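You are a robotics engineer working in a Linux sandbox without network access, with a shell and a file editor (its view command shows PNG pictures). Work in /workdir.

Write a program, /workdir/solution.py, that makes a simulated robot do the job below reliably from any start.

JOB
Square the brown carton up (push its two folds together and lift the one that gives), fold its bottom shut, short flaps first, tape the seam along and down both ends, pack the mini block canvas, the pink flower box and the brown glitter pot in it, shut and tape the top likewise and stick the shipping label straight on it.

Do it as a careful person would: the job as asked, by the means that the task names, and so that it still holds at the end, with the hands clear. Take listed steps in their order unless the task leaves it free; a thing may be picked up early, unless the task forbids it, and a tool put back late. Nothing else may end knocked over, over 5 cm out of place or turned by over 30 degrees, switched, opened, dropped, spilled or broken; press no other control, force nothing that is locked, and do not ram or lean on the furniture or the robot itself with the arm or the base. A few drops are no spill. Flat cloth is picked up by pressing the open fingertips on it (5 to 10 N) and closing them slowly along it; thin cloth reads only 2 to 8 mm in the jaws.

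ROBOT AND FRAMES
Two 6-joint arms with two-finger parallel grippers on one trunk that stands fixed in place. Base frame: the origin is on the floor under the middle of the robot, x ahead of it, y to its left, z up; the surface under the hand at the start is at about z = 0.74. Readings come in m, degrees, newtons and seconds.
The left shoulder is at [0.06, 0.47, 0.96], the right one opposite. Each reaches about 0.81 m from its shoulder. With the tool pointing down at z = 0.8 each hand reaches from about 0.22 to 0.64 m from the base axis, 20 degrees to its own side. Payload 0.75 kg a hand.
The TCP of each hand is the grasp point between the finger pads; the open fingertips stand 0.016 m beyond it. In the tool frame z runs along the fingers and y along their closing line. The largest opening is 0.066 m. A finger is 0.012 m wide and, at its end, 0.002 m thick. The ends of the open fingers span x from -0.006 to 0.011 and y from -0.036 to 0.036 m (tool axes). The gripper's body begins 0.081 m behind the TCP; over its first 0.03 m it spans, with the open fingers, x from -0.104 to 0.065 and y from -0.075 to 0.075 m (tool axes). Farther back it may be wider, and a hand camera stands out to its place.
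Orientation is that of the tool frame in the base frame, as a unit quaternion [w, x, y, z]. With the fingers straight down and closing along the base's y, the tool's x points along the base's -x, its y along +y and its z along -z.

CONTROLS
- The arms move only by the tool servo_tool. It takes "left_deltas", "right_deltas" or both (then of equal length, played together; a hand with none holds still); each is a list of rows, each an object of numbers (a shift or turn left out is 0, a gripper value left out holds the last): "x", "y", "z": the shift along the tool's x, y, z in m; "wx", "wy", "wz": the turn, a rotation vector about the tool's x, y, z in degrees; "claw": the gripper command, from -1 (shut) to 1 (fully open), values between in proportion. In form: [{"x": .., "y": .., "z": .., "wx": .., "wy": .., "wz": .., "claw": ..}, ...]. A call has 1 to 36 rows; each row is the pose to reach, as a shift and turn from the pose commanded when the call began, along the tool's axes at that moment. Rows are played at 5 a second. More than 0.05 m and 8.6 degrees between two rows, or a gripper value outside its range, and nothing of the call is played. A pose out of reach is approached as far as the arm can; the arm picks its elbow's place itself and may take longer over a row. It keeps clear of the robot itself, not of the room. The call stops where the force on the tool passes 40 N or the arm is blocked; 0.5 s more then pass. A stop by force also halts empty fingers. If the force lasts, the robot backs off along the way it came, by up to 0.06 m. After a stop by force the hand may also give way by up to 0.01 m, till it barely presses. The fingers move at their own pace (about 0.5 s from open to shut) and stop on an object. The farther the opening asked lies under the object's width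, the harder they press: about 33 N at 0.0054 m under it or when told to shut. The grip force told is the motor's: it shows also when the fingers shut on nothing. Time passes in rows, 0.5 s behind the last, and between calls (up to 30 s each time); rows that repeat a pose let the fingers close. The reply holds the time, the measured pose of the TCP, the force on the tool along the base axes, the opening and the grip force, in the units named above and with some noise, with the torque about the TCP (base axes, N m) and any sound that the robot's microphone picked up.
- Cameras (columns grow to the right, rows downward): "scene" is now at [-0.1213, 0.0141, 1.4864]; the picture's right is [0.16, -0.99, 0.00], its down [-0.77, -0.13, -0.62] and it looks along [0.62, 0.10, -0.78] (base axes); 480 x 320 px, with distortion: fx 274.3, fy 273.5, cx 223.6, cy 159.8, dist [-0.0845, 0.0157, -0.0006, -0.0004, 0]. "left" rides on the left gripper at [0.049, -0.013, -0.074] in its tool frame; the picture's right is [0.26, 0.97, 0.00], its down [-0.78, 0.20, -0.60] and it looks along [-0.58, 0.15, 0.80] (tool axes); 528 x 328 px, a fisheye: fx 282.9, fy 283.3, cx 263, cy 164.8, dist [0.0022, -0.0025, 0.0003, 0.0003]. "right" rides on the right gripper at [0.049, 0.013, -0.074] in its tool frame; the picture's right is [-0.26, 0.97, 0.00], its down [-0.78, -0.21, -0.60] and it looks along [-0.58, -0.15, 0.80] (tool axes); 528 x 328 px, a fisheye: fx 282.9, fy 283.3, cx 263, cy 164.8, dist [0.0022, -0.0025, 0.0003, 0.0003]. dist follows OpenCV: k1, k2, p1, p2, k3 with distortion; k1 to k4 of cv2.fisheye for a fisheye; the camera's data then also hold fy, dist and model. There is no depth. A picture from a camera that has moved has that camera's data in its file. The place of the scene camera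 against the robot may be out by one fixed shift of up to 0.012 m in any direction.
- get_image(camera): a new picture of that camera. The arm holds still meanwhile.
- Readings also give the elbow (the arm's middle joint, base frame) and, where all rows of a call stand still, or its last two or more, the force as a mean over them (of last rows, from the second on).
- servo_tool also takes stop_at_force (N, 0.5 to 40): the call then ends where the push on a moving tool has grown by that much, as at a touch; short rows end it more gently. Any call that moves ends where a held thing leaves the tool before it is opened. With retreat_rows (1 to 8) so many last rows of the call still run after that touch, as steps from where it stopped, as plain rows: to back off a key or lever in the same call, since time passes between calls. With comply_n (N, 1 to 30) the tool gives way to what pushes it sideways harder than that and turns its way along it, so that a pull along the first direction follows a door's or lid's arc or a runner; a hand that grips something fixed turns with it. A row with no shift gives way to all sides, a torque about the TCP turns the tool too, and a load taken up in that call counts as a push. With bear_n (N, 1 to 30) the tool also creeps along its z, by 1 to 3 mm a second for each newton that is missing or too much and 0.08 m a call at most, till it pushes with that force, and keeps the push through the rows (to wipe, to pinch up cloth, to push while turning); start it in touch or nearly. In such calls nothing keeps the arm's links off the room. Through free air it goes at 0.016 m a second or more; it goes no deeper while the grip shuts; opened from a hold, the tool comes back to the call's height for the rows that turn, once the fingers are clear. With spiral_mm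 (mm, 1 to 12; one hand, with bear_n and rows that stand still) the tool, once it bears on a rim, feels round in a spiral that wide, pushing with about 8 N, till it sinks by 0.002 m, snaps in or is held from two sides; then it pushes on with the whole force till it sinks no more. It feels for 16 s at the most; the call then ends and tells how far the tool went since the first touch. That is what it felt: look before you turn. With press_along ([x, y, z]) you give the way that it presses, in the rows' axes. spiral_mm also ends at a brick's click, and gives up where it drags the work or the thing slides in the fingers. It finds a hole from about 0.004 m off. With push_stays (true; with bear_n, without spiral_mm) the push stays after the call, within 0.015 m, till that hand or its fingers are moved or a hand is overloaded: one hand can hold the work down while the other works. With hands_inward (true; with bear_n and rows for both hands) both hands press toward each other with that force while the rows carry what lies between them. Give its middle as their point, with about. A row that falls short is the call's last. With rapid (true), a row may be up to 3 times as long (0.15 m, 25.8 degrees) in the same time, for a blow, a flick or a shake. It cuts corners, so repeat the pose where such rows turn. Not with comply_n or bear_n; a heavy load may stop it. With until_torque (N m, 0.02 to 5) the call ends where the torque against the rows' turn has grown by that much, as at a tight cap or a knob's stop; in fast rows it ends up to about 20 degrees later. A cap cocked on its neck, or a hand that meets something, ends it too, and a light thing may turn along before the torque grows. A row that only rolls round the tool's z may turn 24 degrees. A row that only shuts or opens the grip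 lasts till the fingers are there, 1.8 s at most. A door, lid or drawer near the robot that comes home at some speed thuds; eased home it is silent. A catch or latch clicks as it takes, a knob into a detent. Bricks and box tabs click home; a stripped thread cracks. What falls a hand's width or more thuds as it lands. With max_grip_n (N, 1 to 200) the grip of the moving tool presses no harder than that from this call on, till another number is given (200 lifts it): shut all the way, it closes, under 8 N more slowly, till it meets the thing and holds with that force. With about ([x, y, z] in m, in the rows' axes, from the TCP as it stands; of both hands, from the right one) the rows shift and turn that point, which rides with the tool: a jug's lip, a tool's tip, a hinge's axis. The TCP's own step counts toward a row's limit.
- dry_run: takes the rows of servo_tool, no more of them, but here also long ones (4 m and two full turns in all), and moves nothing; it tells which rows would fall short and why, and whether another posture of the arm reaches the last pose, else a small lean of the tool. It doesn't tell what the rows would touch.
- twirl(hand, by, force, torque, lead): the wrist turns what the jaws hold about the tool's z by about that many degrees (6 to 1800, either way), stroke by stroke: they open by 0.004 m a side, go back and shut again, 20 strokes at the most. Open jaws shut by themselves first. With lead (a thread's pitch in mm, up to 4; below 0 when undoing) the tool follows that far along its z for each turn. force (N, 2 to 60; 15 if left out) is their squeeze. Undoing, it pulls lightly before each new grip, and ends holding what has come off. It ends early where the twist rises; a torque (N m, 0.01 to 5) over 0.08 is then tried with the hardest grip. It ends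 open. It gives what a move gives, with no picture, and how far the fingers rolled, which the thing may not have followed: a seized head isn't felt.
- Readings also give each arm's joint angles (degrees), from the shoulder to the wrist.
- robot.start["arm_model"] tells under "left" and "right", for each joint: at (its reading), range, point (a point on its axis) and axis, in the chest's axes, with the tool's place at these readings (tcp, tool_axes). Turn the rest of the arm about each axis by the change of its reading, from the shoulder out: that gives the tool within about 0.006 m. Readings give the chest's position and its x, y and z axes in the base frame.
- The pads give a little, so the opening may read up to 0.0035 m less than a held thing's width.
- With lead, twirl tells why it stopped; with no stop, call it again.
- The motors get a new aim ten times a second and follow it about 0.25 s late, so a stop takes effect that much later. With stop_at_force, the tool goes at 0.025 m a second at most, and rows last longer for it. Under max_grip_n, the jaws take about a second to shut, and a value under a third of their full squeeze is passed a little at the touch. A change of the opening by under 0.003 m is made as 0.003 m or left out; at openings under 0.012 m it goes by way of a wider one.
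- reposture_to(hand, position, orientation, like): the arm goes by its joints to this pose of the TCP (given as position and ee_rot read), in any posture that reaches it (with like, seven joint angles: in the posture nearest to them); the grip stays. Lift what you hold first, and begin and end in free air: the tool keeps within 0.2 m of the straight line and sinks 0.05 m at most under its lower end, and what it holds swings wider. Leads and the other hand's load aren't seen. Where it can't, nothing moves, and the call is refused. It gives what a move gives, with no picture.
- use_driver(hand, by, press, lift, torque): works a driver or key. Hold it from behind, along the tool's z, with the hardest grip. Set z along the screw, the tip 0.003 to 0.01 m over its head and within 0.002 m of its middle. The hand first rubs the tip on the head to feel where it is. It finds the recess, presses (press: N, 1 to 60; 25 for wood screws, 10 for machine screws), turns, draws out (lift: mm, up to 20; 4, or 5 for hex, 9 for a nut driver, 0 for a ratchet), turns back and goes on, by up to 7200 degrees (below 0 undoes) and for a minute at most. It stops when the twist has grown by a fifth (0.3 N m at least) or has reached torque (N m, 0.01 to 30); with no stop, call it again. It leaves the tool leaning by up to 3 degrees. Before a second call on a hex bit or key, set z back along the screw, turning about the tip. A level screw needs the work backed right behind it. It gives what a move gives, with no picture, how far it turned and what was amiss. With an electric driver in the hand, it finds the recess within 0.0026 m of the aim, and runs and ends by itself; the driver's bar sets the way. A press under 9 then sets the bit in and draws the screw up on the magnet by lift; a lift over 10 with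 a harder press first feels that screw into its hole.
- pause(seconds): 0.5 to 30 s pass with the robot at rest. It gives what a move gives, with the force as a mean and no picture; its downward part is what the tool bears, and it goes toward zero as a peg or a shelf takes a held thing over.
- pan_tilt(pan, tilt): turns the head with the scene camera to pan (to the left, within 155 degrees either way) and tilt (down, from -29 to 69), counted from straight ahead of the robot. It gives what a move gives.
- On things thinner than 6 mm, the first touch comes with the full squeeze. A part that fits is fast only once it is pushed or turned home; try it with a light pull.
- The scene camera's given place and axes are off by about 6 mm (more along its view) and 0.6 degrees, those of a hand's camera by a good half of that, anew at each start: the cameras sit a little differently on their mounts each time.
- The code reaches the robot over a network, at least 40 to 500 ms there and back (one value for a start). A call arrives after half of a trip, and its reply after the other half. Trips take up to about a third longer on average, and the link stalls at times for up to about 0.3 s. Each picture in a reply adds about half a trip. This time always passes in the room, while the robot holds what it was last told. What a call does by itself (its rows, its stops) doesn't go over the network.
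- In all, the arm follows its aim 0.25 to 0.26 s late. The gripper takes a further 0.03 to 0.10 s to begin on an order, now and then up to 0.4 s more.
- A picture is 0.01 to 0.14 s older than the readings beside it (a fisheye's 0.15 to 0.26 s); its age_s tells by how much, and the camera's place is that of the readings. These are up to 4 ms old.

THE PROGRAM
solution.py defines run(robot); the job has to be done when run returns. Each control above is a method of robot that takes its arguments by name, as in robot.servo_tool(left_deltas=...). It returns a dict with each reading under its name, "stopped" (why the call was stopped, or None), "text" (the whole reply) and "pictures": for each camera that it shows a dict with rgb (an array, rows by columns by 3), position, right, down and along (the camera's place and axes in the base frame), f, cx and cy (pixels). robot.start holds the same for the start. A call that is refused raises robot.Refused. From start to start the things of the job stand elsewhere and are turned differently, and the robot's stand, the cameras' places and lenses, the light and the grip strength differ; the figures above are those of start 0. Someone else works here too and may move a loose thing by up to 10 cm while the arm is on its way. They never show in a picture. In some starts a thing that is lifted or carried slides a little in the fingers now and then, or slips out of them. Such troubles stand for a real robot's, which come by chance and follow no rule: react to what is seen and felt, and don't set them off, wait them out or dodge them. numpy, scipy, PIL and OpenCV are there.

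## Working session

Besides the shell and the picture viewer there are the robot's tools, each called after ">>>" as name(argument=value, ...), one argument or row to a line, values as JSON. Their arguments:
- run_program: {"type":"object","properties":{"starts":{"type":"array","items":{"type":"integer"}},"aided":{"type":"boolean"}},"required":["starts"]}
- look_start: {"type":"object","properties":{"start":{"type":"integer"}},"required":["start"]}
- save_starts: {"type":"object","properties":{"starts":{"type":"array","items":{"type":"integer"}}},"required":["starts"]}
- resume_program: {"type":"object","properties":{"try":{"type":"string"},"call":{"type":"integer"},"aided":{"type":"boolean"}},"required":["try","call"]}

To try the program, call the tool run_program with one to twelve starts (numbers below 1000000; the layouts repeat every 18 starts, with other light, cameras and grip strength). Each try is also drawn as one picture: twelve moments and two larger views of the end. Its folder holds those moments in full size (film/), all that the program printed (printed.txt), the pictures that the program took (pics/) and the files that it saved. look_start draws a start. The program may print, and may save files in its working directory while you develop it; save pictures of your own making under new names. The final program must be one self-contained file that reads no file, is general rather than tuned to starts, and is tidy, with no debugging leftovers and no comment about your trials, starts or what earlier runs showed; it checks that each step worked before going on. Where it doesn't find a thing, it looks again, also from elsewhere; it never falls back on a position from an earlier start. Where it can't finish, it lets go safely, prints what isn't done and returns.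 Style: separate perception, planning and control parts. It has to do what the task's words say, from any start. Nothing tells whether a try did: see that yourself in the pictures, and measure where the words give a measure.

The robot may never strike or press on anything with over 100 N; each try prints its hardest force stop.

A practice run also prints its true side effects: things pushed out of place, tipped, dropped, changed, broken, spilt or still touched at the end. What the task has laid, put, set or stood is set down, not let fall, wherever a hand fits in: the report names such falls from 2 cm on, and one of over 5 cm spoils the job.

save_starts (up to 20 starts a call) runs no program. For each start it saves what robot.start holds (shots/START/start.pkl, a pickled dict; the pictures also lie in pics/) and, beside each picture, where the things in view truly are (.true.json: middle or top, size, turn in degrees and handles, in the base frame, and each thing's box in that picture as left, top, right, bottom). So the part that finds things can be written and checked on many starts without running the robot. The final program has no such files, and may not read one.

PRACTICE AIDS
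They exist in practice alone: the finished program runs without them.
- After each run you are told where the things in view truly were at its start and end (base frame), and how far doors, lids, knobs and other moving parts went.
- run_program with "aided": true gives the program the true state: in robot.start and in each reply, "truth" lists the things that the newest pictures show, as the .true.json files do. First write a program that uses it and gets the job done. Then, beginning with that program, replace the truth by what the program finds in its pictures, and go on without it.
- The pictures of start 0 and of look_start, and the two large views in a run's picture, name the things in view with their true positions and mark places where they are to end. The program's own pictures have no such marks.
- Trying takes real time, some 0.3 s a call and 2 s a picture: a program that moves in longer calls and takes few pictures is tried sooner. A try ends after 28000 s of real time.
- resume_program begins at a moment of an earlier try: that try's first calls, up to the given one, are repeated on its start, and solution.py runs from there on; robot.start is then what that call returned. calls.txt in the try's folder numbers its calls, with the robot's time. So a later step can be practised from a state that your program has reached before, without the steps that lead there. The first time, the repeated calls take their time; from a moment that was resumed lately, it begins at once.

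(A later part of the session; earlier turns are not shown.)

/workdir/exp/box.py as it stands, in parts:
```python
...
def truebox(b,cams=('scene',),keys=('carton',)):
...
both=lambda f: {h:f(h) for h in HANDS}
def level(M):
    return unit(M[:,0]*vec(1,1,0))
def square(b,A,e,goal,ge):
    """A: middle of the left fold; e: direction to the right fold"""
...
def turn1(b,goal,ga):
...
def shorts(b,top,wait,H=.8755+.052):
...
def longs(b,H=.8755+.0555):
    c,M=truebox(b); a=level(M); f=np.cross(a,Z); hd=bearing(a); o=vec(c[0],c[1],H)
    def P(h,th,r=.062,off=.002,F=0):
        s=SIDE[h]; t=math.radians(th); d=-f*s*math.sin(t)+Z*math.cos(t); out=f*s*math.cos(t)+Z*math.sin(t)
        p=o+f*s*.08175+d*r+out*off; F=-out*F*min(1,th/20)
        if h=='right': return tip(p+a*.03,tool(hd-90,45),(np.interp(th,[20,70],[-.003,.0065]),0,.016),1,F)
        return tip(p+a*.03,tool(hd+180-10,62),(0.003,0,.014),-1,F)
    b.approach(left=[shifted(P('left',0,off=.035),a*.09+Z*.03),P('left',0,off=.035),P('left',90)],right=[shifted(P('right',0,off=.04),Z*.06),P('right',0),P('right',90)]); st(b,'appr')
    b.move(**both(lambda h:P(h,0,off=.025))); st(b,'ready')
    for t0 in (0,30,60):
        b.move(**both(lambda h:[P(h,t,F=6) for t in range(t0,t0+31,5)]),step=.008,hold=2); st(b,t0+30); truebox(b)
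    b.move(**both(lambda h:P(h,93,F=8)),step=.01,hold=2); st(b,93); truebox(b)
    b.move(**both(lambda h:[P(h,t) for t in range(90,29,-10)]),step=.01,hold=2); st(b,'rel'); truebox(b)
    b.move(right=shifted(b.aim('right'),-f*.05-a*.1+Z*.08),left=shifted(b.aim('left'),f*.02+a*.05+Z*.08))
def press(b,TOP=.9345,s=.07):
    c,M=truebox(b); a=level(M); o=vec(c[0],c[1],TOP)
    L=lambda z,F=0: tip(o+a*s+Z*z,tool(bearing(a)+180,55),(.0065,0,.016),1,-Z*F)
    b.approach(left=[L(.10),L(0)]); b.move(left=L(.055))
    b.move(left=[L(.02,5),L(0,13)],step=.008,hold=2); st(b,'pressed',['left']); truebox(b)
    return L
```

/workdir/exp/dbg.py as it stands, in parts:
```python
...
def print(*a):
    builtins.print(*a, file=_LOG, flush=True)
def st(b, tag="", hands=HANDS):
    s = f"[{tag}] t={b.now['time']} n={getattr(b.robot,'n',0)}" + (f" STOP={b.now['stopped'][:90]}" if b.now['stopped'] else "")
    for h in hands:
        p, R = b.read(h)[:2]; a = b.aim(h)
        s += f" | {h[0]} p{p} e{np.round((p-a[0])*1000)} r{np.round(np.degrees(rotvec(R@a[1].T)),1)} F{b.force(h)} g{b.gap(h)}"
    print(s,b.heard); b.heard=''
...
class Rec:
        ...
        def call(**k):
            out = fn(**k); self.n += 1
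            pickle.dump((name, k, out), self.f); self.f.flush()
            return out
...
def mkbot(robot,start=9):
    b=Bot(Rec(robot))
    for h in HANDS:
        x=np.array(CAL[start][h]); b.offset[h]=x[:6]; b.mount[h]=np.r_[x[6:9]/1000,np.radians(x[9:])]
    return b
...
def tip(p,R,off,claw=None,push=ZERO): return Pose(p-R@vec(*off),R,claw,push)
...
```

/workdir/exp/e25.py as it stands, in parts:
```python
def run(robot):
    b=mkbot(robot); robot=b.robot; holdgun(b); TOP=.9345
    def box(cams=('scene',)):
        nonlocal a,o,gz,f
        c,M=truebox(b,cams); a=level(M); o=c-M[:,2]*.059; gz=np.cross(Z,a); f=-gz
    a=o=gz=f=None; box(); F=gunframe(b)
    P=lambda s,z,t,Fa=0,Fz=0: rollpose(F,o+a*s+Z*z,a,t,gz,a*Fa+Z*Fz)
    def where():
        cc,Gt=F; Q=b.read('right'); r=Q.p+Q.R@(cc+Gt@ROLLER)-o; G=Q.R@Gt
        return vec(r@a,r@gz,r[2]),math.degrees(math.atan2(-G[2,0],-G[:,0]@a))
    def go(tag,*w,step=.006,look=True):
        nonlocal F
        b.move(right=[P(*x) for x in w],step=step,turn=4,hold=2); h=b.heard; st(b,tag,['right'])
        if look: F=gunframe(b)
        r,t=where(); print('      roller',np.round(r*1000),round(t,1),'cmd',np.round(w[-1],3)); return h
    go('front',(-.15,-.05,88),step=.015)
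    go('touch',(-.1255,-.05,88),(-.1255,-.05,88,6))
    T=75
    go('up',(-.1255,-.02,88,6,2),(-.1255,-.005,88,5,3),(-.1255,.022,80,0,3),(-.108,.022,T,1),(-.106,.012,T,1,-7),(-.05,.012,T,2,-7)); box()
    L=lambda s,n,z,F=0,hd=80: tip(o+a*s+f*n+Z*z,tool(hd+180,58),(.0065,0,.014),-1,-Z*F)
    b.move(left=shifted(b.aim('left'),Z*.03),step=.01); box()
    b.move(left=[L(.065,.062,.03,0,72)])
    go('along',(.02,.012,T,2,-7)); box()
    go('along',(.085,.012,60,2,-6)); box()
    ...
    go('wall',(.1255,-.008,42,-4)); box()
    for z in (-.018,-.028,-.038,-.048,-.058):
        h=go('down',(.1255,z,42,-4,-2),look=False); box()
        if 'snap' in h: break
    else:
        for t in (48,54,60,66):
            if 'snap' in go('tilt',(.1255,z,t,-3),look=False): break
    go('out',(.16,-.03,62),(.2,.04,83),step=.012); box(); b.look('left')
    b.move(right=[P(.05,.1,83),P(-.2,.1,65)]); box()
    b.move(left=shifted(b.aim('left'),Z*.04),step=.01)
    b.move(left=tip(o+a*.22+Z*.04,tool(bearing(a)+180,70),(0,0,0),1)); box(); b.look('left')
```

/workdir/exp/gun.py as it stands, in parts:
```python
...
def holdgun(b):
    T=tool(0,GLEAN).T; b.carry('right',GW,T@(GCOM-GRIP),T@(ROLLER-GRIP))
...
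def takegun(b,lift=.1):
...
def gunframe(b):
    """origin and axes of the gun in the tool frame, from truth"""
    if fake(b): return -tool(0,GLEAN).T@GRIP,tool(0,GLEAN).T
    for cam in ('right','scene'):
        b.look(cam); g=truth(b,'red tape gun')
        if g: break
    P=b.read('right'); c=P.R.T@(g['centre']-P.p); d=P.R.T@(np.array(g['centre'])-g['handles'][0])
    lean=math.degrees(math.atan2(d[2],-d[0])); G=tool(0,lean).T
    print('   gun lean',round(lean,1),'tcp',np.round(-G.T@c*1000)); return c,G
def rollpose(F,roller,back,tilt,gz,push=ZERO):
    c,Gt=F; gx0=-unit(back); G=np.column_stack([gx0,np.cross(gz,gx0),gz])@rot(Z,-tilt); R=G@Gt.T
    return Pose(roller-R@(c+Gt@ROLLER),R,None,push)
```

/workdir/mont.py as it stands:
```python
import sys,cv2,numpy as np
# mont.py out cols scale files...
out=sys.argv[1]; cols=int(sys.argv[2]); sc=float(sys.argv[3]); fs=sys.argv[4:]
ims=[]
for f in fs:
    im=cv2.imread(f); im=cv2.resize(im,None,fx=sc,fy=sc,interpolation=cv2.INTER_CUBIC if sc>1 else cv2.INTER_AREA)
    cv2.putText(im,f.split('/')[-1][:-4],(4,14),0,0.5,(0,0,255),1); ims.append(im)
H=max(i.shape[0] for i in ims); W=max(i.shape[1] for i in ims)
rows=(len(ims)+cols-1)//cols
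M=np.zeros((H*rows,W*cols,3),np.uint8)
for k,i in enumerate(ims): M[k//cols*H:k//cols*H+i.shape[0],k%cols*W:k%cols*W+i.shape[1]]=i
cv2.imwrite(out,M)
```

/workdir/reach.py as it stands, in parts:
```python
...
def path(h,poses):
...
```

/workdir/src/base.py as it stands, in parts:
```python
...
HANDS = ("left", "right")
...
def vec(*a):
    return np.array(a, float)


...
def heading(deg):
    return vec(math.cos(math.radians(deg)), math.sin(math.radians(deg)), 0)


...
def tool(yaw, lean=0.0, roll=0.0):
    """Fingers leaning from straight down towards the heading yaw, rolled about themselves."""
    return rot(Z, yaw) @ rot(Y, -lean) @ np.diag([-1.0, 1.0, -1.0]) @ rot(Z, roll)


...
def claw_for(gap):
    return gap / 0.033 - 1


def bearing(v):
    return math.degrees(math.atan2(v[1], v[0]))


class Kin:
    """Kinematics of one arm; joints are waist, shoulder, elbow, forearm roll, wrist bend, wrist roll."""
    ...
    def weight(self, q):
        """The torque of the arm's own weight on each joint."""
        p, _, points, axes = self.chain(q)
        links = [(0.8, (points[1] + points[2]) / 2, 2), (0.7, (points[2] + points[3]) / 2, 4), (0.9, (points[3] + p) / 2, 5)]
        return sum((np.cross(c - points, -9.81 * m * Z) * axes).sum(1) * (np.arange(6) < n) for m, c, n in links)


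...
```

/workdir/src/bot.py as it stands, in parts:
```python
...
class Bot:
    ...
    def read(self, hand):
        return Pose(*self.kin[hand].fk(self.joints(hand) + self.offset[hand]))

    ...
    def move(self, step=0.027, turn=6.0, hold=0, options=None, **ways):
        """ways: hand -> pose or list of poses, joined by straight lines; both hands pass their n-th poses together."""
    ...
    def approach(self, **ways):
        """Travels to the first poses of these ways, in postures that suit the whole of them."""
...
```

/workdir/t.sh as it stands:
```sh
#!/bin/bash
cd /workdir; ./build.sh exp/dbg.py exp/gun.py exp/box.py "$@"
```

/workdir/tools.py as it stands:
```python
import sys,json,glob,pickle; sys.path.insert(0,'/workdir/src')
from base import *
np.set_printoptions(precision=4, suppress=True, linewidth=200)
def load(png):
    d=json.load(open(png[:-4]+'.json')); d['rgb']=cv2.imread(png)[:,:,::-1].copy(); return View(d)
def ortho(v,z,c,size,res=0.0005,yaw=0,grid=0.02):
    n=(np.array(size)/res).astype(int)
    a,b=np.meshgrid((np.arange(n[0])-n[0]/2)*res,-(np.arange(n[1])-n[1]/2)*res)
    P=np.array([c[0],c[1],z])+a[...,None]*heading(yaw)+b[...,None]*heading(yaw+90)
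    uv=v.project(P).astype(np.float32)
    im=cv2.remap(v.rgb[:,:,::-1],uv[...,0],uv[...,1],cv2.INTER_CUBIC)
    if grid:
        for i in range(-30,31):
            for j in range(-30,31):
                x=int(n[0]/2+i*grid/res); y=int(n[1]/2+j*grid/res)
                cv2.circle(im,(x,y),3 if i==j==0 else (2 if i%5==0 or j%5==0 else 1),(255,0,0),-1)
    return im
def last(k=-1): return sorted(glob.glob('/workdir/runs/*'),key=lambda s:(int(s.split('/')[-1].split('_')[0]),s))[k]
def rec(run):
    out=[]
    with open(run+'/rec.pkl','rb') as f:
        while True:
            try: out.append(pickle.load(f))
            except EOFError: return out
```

```bash
cd /workdir; python3 - <<'EOF'
s=open('exp/box.py').read()
s=s.replace('''    for t0 in (0,30,60):
        b.move(**both(lambda h:[P(h,t,F=6) for t in range(t0,t0+31,5)]),step=.008,hold=2); st(b,t0+30); truebox(b)
    b.move(**both(lambda h:P(h,93,F=8)),step=.01,hold=2); st(b,93); truebox(b)
''','''    for t0 in (0,45):
        b.move(**both(lambda h:[P(h,t,F=5) for t in range(t0,min(t0+46,86),5)]),step=.008,hold=2); st(b,t0+45); truebox(b)
''').replace("range(90,29,-10)","range(80,29,-10)")
s+='''def pinch(b,H=.8755+.052,gap=.014,wait=4):
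    for s in (-1,1):
        c,M=truebox(b); a=level(M); hd=bearing(a); o=vec(c[0],c[1],H); R=tool(hd-90,8)
        P=lambda g,z: tip(o+a*s*(.11175+.004-g/2)+np.cross(a,Z)*.01+Z*z,R,(.002,0,.015),claw_for(g))
        if s<0: b.approach(right=[P(.066,.12),P(.066,-.028),P(.006,-.028)])
        b.move(right=[P(.066,.12),P(.066,.03)]); b.move(right=P(.066,-.03),step=.01,hold=1); st(b,'down',['right'])
        b.move(right=[P(g,-.03) for g in np.linspace(.06,gap,8)],hold=3); st(b,'shut',['right']); b.call('pause',seconds=wait); truebox(b)
        b.move(right=[P(g,-.025) for g in np.linspace(gap+.005,.066,6)]+[P(.066,.03),P(.066,.12)],step=.02)
    truebox(b)
'''
open('exp/box.py','w').write(s)
t=open('exp/e25.py').read()
t=t.replace("def run(robot):\n    b=mkbot(robot); robot=b.robot; holdgun(b); TOP=.9345","def tape(b):\n    holdgun(b)")
t=t.replace("    go('front',(-.15,-.05,88),step=.015)","    b.approach(right=[P(-.18,.05,80),P(-.15,-.05,82),P(-.1255,.022,80),P(.09,.012,55),P(.135,0,42)]); F=gunframe(b)\n    go('front',(-.15,-.05,82),step=.015)").replace(",88",",82").replace("P(-.2,.1,65)","P(-.12,.12,60)")
t+='''def run(robot):
    b=mkbot(robot); robot=b.robot
    b.call('pan_tilt',pan=-10,tilt=48)
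    square(b,vec(.41,.02,0),-Y,vec(.40,-.075,0),-Y)
    turn1(b,vec(.383,-.17,0),heading(107))
    shorts(b,125,(.5,))
    pinch(b)
    longs(b)
    press(b)
    takegun(b)
    tape(b)
'''
open('exp/e26.py','w').write(t)
EOF
./t.sh exp/e26.py; python3 sim.py 9 2>&1| tail -4
```

```text
    ~~~~~~~~~~^^^^^^^^^^^^^^^^^^^^^^^^^^^^^^^^^^^^^^^^^^^^^^^^^^^^^^^^^^^^^^^^^^^^^^^^^^^^^^^^^^^^^^
  File "/workdir/solution.py", line 382, in approach
    raise Unreachable(f"the {h} hand cannot go its way from {np.round(poses[0][0], 3)} ({margin:.0f})")
<run_path>.Unreachable: the right hand cannot go its way from [ 0.444 -0.341  1.174] (-37)
```

```bash
cd /workdir; cat > r4.py <<'EOF'
from reach import *
def way(cx,cy,hd,TOP,lean=27,t0=82,t1=42):
    a=heading(hd); gz=np.cross(Z,a); o=vec(cx,cy,TOP); Gt=tool(0,lean).T; F=(-Gt@GRIP,Gt)
    P=lambda s,z,t: rollpose(F,o+a*s+Z*z,a,t,gz)
    return [P(-.145,-.05,t0),P(-.1255,.022,t0),P(.09,.012,55),P(.135,.012,t1),P(.1255,-.055,t1)]
if __name__=='__main__':
  for TOP in (.9345,.8585):
    for lean in (35,26):
      for cx in (.38,.40):
        print('top',TOP,'lean',lean,'cx',cx,'   cy=-.14 .. -.22')
        for hd in (96,100,104,108):
            print('   ',hd,' | '.join('%4.0f %.3f'%path('right',way(cx,cy,hd,TOP,lean))[:2] for cy in (-.14,-.16,-.18,-.20,-.22)))
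EOF
python3 r4.py
```

```text
top 0.9345 lean 35 cx 0.38    cy=-.14 .. -.22
    96 -321 0.694 | -251 0.675 | -184 0.657 | -119 0.638 |  -56 0.620
    100 -258 0.677 | -190 0.658 | -124 0.640 |  -60 0.621 |    3 0.603
    104 -194 0.660 | -128 0.641 |  -64 0.622 |    1 0.604 |   15 0.585
    108 -129 0.641 |  -65 0.623 |    0 0.604 |   11 0.586 |    9 0.567
top 0.9345 lean 35 cx 0.4    cy=-.14 .. -.22
    96 -336 0.698 | -266 0.679 | -199 0.661 | -134 0.643 |  -71 0.625
    100 -271 0.681 | -203 0.662 | -137 0.644 |  -73 0.625 |  -12 0.607
    104 -205 0.663 | -138 0.644 |  -74 0.625 |  -12 0.607 |   12 0.589
    108 -138 0.644 |  -74 0.625 |  -11 0.607 |   12 0.588 |    6 0.570
top 0.9345 lean 26 cx 0.38    cy=-.14 .. -.22
    96 -216 0.666 | -149 0.647 |  -84 0.628 |  -21 0.610 |   17 0.591
    100 -154 0.648 |  -89 0.630 |  -26 0.611 |   16 0.592 |   29 0.574
    104  -92 0.631 |  -28 0.612 |   15 0.593 |   28 0.574 |   24 0.556
    108  -29 0.612 |   15 0.593 |   28 0.574 |   20 0.556 |   15 0.537
top 0.9345 lean 26 cx 0.4    cy=-.14 .. -.22
    96 -230 0.670 | -163 0.651 |  -98 0.632 |  -35 0.614 |   13 0.595
    100 -166 0.652 | -100 0.633 |  -37 0.614 |   12 0.596 |   26 0.577
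    104 -101 0.633 |  -38 0.615 |   12 0.596 |   27 0.577 |   21 0.559
    108  -37 0.614 |   12 0.596 |   25 0.577 |   21 0.558 |   10 0.540
top 0.8585 lean 35 cx 0.38    cy=-.14 .. -.22
    96 -248 0.674 | -178 0.655 | -111 0.636 |  -46 0.617 |   10 0.598
    100 -185 0.657 | -117 0.638 |  -51 0.619 |    8 0.599 |   21 0.580
    104 -121 0.639 |  -55 0.620 |    7 0.600 |   21 0.581 |   23 0.562
    108  -57 0.620 |    6 0.601 |   20 0.582 |   21 0.562 |   18 0.543
top 0.8585 lean 35 cx 0.4    cy=-.14 .. -.22
    96 -263 0.679 | -194 0.660 | -127 0.641 |  -61 0.622 |    3 0.603
    100 -198 0.661 | -130 0.642 |  -64 0.622 |    2 0.603 |   20 0.584
    104 -132 0.642 |  -66 0.623 |    1 0.604 |   20 0.585 |   21 0.566
    108  -65 0.623 |    1 0.604 |   20 0.584 |   20 0.565 |   16 0.546
top 0.8585 lean 26 cx 0.38    cy=-.14 .. -.22
    96 -151 0.648 |  -84 0.628 |  -19 0.609 |   16 0.590 |   21 0.571
    100  -89 0.630 |  -24 0.610 |   15 0.591 |   21 0.572 |   16 0.553
    104  -27 0.611 |   15 0.592 |   20 0.572 |   14 0.553 |    4 0.534
    108   15 0.592 |   17 0.573 |   11 0.553 |    2 0.534 |  -16 0.515
top 0.8585 lean 26 cx 0.4    cy=-.14 .. -.22
    96 -165 0.651 |  -98 0.632 |  -33 0.613 |   14 0.594 |   20 0.575
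    100 -101 0.633 |  -35 0.614 |   13 0.595 |   20 0.575 |   15 0.556
    104  -36 0.614 |   13 0.595 |   18 0.576 |   12 0.556 |    3 0.537
    108   13 0.595 |   15 0.575 |    9 0.556 |   -2 0.536 |  -33 0.517
```

```bash
cd /workdir; sed -i 's/if fake(b): return -tool(0,GLEAN).T@GRIP,tool(0,GLEAN).T/if fake(b): return -tool(0,28).T@GRIP,tool(0,28).T/' exp/gun.py; sed -i 's/vec(.383,-.17,0),heading(107)/vec(.383,-.19,0),heading(106)/; s/P(-.18,.05,80),P(-.15,-.05,82)/P(-.15,.05,80),P(-.15,-.05,82)/' exp/e26.py; ./t.sh exp/e26.py; python3 sim.py 9 2>&1| tail -4
```

```text
WARN right [ 0.507 -0.5    1.02 ] [ -3.  -9. 128. -77.   1.   2.] [  -5.   -8.  129. -117.   -0.   48.] 50
WARN left [ 0.404 -0.09   1.006] [ 46.  43.  53.  57.  59. -82.] [ 45.  61.  21.  51.  73. -70.] 27
ok 198 s
```

>>> run_program(
  starts=[9],
  aided=true,
)

```text
start 9: the program crashed; ended at 148 s after 77 calls; force stops 1, the hardest at 41 N; side effects: tape gun is still touched; order carton left bottom is still touched; picture: runs/050_start9/film.png
truly, at the start (base frame, m): brown carton middle [0.435, -0.09, 0.742], turned -90.0 degrees; mini block canvas middle [0.35, 0.1, 0.757], turned -87.0 degrees; brown carton inside top [0.385, -0.09, 0.823], turned -90.0 degrees; pink flower box middle [0.408, 0.21, 0.757], turned -159.0 degrees; brown glitter pot middle [0.517, 0.065, 0.76], turned 143.0 degrees; shipping label middle [0.545, 0.175, 0.815], turned -90.0 degrees; label feeder middle [0.571, 0.175, 0.777], turned -90.0 degrees; brown carton left bottom flap middle [0.343, -0.06, 0.748], turned to 0.0 degrees (shut 90.0, open 0.0); brown carton back bottom flap middle [0.339, -0.25, 0.751], turned to 0.0 degrees (shut 90.0, open 0.0); brown carton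 front bottom flap middle [0.339, -0.09, 0.742], turned to 0.0 degrees (shut 90.0, open 0.0); brown carton left wall middle [0.435, -0.06, 0.748], turned to 2.0 degrees (shut 90.0, open 0.0); brown carton back wall middle [0.435, -0.25, 0.751], turned to 178.0 degrees (shut 90.0, open 0.0); brown carton left top flap middle [0.527, -0.06, 0.748], turned to 0.0 degrees (shut 90.0, open 0.0); brown carton front top flap middle [0.531, -0.09, 0.742], turned to 0.0 degrees (shut 90.0, open 0.0); brown carton back top flap middle [0.531, -0.25, 0.751], turned to 0.0 degrees (shut 90.0, open 0.0)
truly, at the end (base frame, m): brown carton middle [0.346, -0.192, 0.877], turned -68.0 degrees; mini block canvas middle [0.35, 0.1, 0.757], turned -87.0 degrees; brown carton inside top [0.422, -0.161, 0.926], turned -68.0 degrees; pink flower box middle [0.408, 0.21, 0.757], turned -159.0 degrees; brown glitter pot middle [0.517, 0.065, 0.76], turned 143.0 degrees; shipping label middle [0.545, 0.175, 0.815], turned -90.0 degrees; brown carton left bottom flap middle [0.394, -0.091, 0.909], turned to 118.1 degrees (shut 90.0, open 0.0); brown carton left wall middle [0.381, -0.058, 0.876], turned to 89.7 degrees (shut 90.0, open 0.0); red tape gun middle [0.463, -0.513, 0.867], turned 10.0 degrees; brown carton front bottom flap middle [0.347, -0.191, 0.973], turned to 1.8 degrees (shut 90.0, open 0.0); brown carton back bottom flap middle [0.49, -0.135, 0.972], turned to 12.3 degrees (shut 90.0, open 0.0); brown carton back wall middle [0.498, -0.132, 0.877], turned to 90.3 degrees (shut 90.0, open 0.0); brown carton left top flap middle [0.381, -0.059, 0.784], turned to 1.4 degrees (shut 90.0, open 0.0); brown carton right bottom flap middle [0.449, -0.228, 0.936], turned to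 79.2 degrees (shut 90.0, open 0.0); brown carton front top flap middle [0.345, -0.192, 0.78], turned to -1.2 degrees (shut 90.0, open 0.0); brown carton back top flap middle [0.495, -0.133, 0.78], turned to 4.8 degrees (shut 90.0, open 0.0)
truly, parts that move: brown carton left bottom flap turns from 90 (shut) to 0 (open) degrees: 0 at the start, 0 to 161.5 on the way, 118.1 at the end; brown carton back bottom flap turns from 90 (shut) to 0 (open) degrees: 0 at the start, 0 to 19.6 on the way, 12.3 at the end; brown carton front bottom flap turns from 90 (shut) to 0 (open) degrees: 0 at the start, 0 to 15.2 on the way, 1.8 at the end; brown carton left wall turns from 90 (shut) to 0 (open) degrees: 2 at the start, 2 to 135 on the way, 89.7 at the end; brown carton back wall turns from 90 (shut) to 0 (open) degrees: 178 at the start, 45 to 178 on the way, 90.3 at the end; brown carton left top flap turns from 90 (shut) to 0 (open) degrees: 0 at the start, 0 to 1.4 on the way, 1.4 at the end; brown carton front top flap turns from 90 (shut) to 0 (open) degrees: 0 at the start, -2.9 to 1.6 on the way, -1.2 at the end; brown carton back top flap turns from 90 (shut) to 0 (open) degrees: 0 at the start, 0 to 13.8 on the way, 4.8 at the end
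Traceback (most recent call last):
  File "solution.py", line 668, in run
    tape(b)
    ~~~~^^^
  File "solution.py", line 633, in tape
    b.approach(right=[P(-.15,.05,80),P(-.15,-.05,82),P(-.1255,.022,80),P(.09,.012,55),P(.135,0,42)]); F=gunframe(b)
    ~~~~~~~~~~^^^^^^^^^^^^^^^^^^^^^^^^^^^^^^^^^^^^^^^^^^^^^^^^^^^^^^^^^^^^^^^^^^^^^^^^^^^^^^^^^^^^^^
  File "solution.py", line 382, in approach
    raise Unreachable(f"the {h} hand cannot go its way from {np.round(poses[0][0], 3)} ({margin:.0f})")
<run_path>.Unreachable: the right hand cannot go its way from [ 0.486 -0.302  1.17 ] (-7)
```

```bash
cd /workdir; R=$(ls -d runs/* | tail -1); cut -c1-190 $R/log.txt | grep -v "gun lean" | tail -n +18; python3 mont.py v/a.png 3 1.15 $(ls $R/pics/*.png | grep -v right | tail -6)
```

```text
[free] t=56.1 n=27 | l p[0.365 0.002 0.91 ] e[1. 1. 1.] r[ 0.  -0.2  0.1] F[ 6.3 -7.9 -7. ] g0.0655 | r p[ 0.467 -0.363  0.91 ] e[-1. -2. -2.] r[ 0.2  0.2 -0.1] F[ 1.1 -0.1 -6. ] g0.066 
    box [ 0.386 -0.19   0.876] a [-0.245  0.97   0.003] u [ 0.002  0.004 -1.   ] res 0.0023  bBf=0 btf=0 bw=88 fBf=1 lBf=0 ltf=-0 lw=92 rBf=-0 rw=92 []
[appr] t=59.5 n=29 | l p[ 0.349 -0.039  0.998] e[ 0.  1. -1.] r[ 0.1 -0.3 -0. ] F[ 1.  -0.4 -6.7] g0.0655 | r p[ 0.421 -0.338  0.997] e[-3.  2. -1.] r[-0.   0.2 -0.2] F[10.2 -0.5 -0.1] g0.06
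[125] t=66.2 n=30 | l p[ 0.361 -0.11   0.914] e[-5.  1. -9.] r[ 1.   0.7 -0.5] F[-5.   6.3  4.5] g0.0655 | r p[ 0.402 -0.267  0.918] e[-4.  1. -5.] r[-0.7  0.4 -0.1] F[-1.   3.2  0.6] g0.066
    box [ 0.384 -0.186  0.876] a [-0.238  0.971  0.001] u [-0.     0.001 -1.   ] res 0.0006  bBf=0 btf=0 bw=90 fBf=1 ftf=1 lBf=137 ltf=-0 lw=90 rBf=137 []
    box [ 0.384 -0.186  0.876] a [-0.238  0.971  0.001] u [-0.     0.001 -1.   ] res 0.0006  bBf=0 btf=0 bw=90 fBf=1 ftf=1 lBf=137 ltf=-0 lw=90 rBf=137 []
[rel] t=72.5 n=35 | l p[ 0.369 -0.121  0.979] e[ 0. -0.  0.] r[-0.  -0.1 -0. ] F[ 10.  -18.3  -0.7] g0.0655 | r p[ 0.401 -0.257  0.977] e[-2.  2. -2.] r[-0.3  0.3  0.3] F[ 0.6  0.5 -5.4] g0.
    box [ 0.384 -0.186  0.876] a [-0.238  0.971  0.001] u [-0.     0.001 -1.   ] res 0.0006  bBf=0 btf=0 bw=90 fBf=1 ftf=1 lBf=80 ltf=-0 lw=90 rBf=79 []
    box [ 0.384 -0.186  0.876] a [-0.238  0.971  0.001] u [-0.     0.001 -1.   ] res 0.0006  bBf=0 btf=0 bw=90 fBf=1 ftf=1 lBf=80 ltf=-0 lw=90 rBf=79 []
[down] t=85.1 n=41 STOP=stopped in row 7 (right hand): the force on the tool passed its limit at 41 N (the reading | r p[ 0.423 -0.257  0.944] e[0. 0. 0.] r[0. 0. 0.] F[-4.5 -1.7  1.8] g0.06
[shut] t=88.2 n=42 | r p[ 0.431 -0.284  0.944] e[12.  5. 31.] r[ 1.9 -4.9  1. ] F[ 7.5  3.2 29.3] g0.0145 
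    box [ 0.395 -0.183  0.88 ] a [-0.267  0.963  0.039] u [-0.013  0.037 -0.999] res 0.0024  bBf=0 btf=7 bw=92 fBf=1 ftf=-0 lBf=80 ltf=-0 lw=88 rBf=99 []
    box [ 0.385 -0.188  0.876] a [-0.264  0.965  0.001] u [-0.002  0.001 -1.   ] res 0.0023  bBf=0 btf=1 bw=92 fBf=1 ftf=2 lBf=80 ltf=-0 lw=88 rBf=79 []
[down] t=102.0 n=48 | r p[ 0.37  -0.103  0.916] e[-3.  3.  3.] r[ 0.2 -0.4  0.6] F[0.6 2.2 6. ] g0.066 
[shut] t=104.9 n=49 | r p[ 0.366 -0.082  0.914] e[ 0. -2.  1.] r[-0.1 -0.5  0.3] F[-4.1 -9.3  0.7] g0.013 
    box [ 0.387 -0.187  0.876] a [-0.268  0.964  0.001] u [-0.003  0.    -1.   ] res 0.0027  bBf=0 btf=1 bw=92 fBf=1 ftf=1 lBf=162 ltf=-0 lw=88 rBf=79 []
    box [ 0.386 -0.185  0.876] a [-0.264  0.964  0.   ] u [-0.002 -0.    -1.   ] res 0.0023  bBf=0 btf=1 bw=92 fBf=1 ftf=1 lBf=101 ltf=-0 lw=88 rBf=79 []
    box [ 0.386 -0.185  0.876] a [-0.264  0.964  0.   ] u [-0.002 -0.    -1.   ] res 0.0023  bBf=0 btf=1 bw=92 fBf=1 ftf=1 lBf=101 ltf=-0 lw=88 rBf=79 []
[appr] t=116.2 n=55 | l p[ 0.467 -0.029  1.02 ] e[  1.  -1. -12.] r[0.5 0.6 0.4] F[-11.6   8.9  -1.6] g0.0 | r p[ 0.248 -0.191  1.064] e[0. 1. 2.] r[ 0.  -0.   0.6] F[2.1 6.6 2.1] g0.066 
[ready] t=117.7 n=56 | l p[ 0.475 -0.121  0.989] e[ -5.  -4. -13.] r[ 0.4  0.8 -0. ] F[-15.7  15.5  -2. ] g0.0 | r p[ 0.263 -0.188  1.004] e[1. 0. 1.] r[ 0.1 -0.2  0.3] F[0.3 0.6 3.7] g0.066
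[45] t=121.2 n=57 | l p[ 0.467 -0.105  0.992] e[52. 30.  7.] r[-0.6 -1.8  4.7] F[24.4 -4.7  7.9] g0.0 | r p[ 0.309 -0.157  0.984] e[-21.  13.  -5.] r[-1.2  0.2  4.6] F[-21.3 -10.9   5.6] g0.
    box [ 0.407 -0.174  0.879] a [-0.374  0.927 -0.033] u [-0.001 -0.036 -0.999] res 0.0006  bBf=18 btf=14 bw=90 fBf=15 ftf=-3 lBf=95 ltf=-0 lw=90 rBf=80 []
[90] t=123.1 n=59 STOP=stopped in row 5 (left hand): the arm was blocked (hand on something outside); the command | l p[ 0.479 -0.093  0.991] e[0. 0. 0.] r[0. 0. 0.] F[-3.6  5.7 -0.5] g0.0 |
    box [ 0.417 -0.17   0.883] a [-0.414  0.91  -0.03 ] u [-0.051 -0.057 -0.997] res 0.0009  bBf=19 btf=9 bw=89 fBf=6 ftf=-1 lBf=95 ltf=1 lw=91 []
[rel] t=126.5 n=61 STOP=stopped in row 12 (left hand): the arm was blocked (hand on something outside); the comman | l p[ 0.495 -0.082  0.981] e[0. 0. 0.] r[0. 0. 0.] F[-3.8  5.3 -0.3] g0.0 
    box [ 0.433 -0.164  0.881] a [-0.435  0.9   -0.   ] u [-0.061 -0.03  -0.998] res 0.0012  bBf=19 btf=7 bw=89 fBf=2 ftf=-1 lBf=95 ltf=1 lw=91 rBf=80 []
    box [ 0.422 -0.162  0.876] a [-0.368  0.93   0.001] u [-0.001  0.001 -1.   ] res 0.0006  bBf=12 btf=5 bw=90 fBf=2 ftf=-1 lBf=95 ltf=1 lw=90 rBf=79 []
[pressed] t=134.8 n=67 | l p[ 0.38  -0.091  0.929] e[-13.  -2. -20.] r[ 2.2  1.9 -1.9] F[ 1.2 -0.5 17.3] g0.0658 
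    box [ 0.422 -0.162  0.877] a [-0.368  0.93  -0.002] u [ 0.    -0.002 -1.   ] res 0.0007  bBf=12 btf=5 bw=90 fBf=2 ftf=-1 lBf=118 ltf=1 lw=90 rBf=79 []
[lift] t=146.6 n=74 | r p[ 0.425 -0.535  0.86 ] e[ 4.  0. -0.] r[-0.6  0.1  0.5] F[  2.3   0.2 -10.4] g0.0217 
   in hand [5. 2. 1.]
    box [ 0.422 -0.162  0.877] a [-0.368  0.93  -0.002] u [ 0.    -0.002 -1.   ] res 0.0007  bBf=12 btf=5 bw=90 fBf=2 ftf=-1 lBf=118 ltf=1 lw=90 rBf=79 []
```

View /workdir/v/a.png

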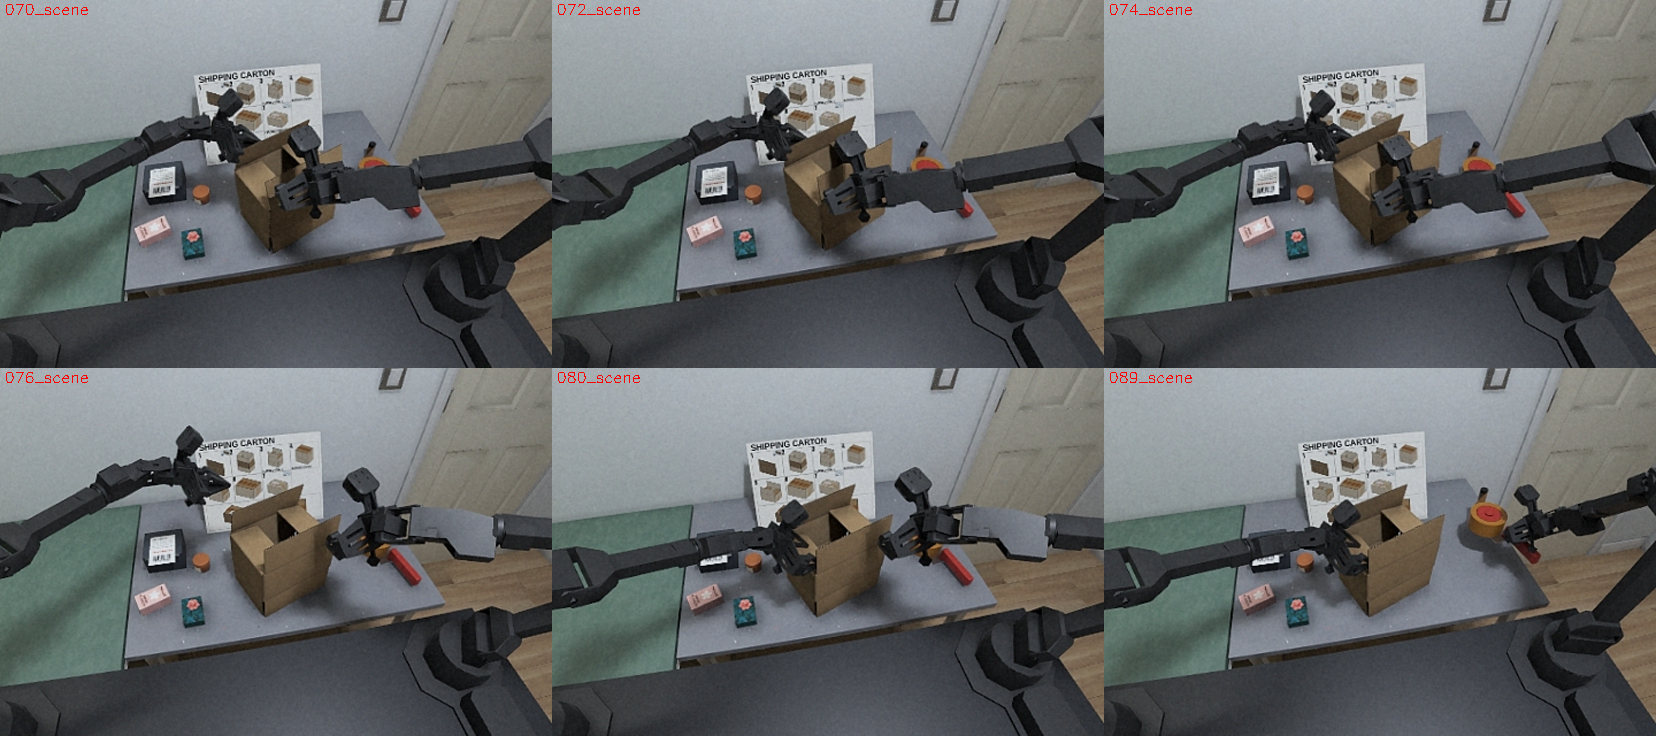

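```bash
cd /workdir; cat > fitj.py <<'EOF'
from tools import *
K={h:Kin(h) for h in HANDS}
for h in HANDS:
  D=[]
  for r in sorted(glob.glob('runs/0[3-9]*'))[8:]:
    try: R=rec(r)
    except Exception: continue
    for n,k,o in R:
        if n=='note' and o[0]=='joint' and o[1]==h and len(o)>=10:
            _,_,cmd,goal,slide,q,F,gap,push,burden=o
            if np.linalg.norm(push)==0 and burden[0]==0: D.append(np.r_[cmd,goal,slide,q,K[h].weight(goal)])
  D=np.array(D); cmd,goal,slide,q,W=[D[:,6*i:6*i+6] for i in range(5)]
  e=q-goal; ok=np.abs(e).max(1)<2.5
  print(h,len(D),ok.sum(),'rms',np.sqrt((e[ok]**2).mean(0)),'mean',e[ok].mean(0))
  for j in range(6):
    A=np.column_stack([np.ones(len(D)),W[:,j],slide[:,j],slide[:,j]*np.abs(W[:,j])])[ok]; y=(q-cmd)[ok,j]
    w=np.ones(len(y))
    for it in range(8):
        x=np.linalg.lstsq(A*w[:,None],y*w,rcond=1e-3)[0]; r=y-A@x; w=1/np.sqrt(1+(r/.3)**2)
    print('  ',j,x.round(3),'mad',(1.48*np.median(np.abs(r))).round(3),'before',(1.48*np.median(np.abs(e[ok,j]))).round(3),'W',W[:,j].min().round(1),W[:,j].max().round(1))
  if h=='left':
    i=np.argsort(-W[:,1])[:14]; print(np.c_[goal[i,1:3],W[i,1:3],slide[i,1:3],e[i,1:3],e[i,4]].round(2))
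EOF
python3 fitj.py
```

```text
left 60 56 rms [0.5693 0.5459 0.6738 0.7445 0.643  0.7127] mean [-0.1603  0.2174  0.0334 -0.2196  0.1463  0.03  ]
   0 [ 0.012  0.    -0.09   0.   ] mad 0.186 before 0.238 W 0.0 0.0
   1 [-1.733  0.377 -0.253 -0.096] mad 0.291 before 0.286 W 5.5 9.7
   2 [ 0.927 -0.09  -1.163  0.219] mad 0.416 before 0.579 W 2.6 4.4
   3 [ 0.195  2.059 -0.569  1.307] mad 0.58 before 0.544 W -0.7 0.8
   4 [ 0.614 -0.774  0.348 -0.922] mad 0.391 before 0.488 W -0.7 0.9
   5 [ 0.02   0.    -0.177  0.   ] mad 0.579 before 0.537 W 0.0 0.0
[[ 54.46  34.37   9.74   4.27   1.    -1.     0.43   1.4   -1.07]
 [ 59.33  33.48   9.54   3.89   1.    -1.   -51.23  81.32  78.07]
 [ 54.01  37.67   9.39   3.94   1.    -1.     1.68  -2.1    1.15]
 [ 54.01  37.67   9.39   3.94   1.    -1.     1.9   -2.63   1.49]
 [ 53.94  35.88   9.39   3.94  -1.    -1.     1.66  -2.23   1.52]
 [ 45.62  51.04   9.29   4.27   1.    -1.     0.11   0.97  -0.38]
 [ 56.62  67.81   9.03   3.47   1.     0.4    0.07   0.52   0.04]
 [ 56.62  67.81   9.03   3.47   1.     0.4    0.19   0.34   0.15]
 [ 44.9   54.82   8.96   3.98   1.    -1.     0.76  -0.03   0.21]
 [ 40.32  62.15   8.95   4.25   1.    -1.    -0.07  -0.14  -0.09]
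 [ 43.83  56.8    8.9    3.98   1.    -1.     1.16  -1.58   1.43]
 [ 43.38  55.69   8.89   4.    -1.    -1.     0.93  -1.11   1.24]
 [ 39.34  57.86   8.87   4.24  -1.     1.     0.06  -0.14   0.  ]
 [ 35.35  64.9    8.58   4.22  -1.     1.     0.19  -0.26  -0.01]]
right 100 92 rms [0.505  0.5131 0.5176 0.9138 0.3933 0.96  ] mean [ 0.0415 -0.2187  0.2647  0.2305  0.1111 -0.2623]
   0 [ 0.139  0.    -0.088  0.   ] mad 0.307 before 0.397 W 0.0 0.0
   1 [ 0.335  0.076  0.218 -0.164] mad 0.258 before 0.272 W 2.1 7.6
   2 [ 0.638  0.03   0.299 -0.245] mad 0.345 before 0.505 W 1.0 4.2
   3 [ 0.177  0.78   0.213 -0.566] mad 0.52 before 0.656 W -0.6 0.5
   4 [ 0.005  0.714 -0.315  0.297] mad 0.356 before 0.419 W -0.5 0.9
   5 [-0.036  0.    -0.114  0.   ] mad 0.841 before 0.819 W 0.0 0.0
```

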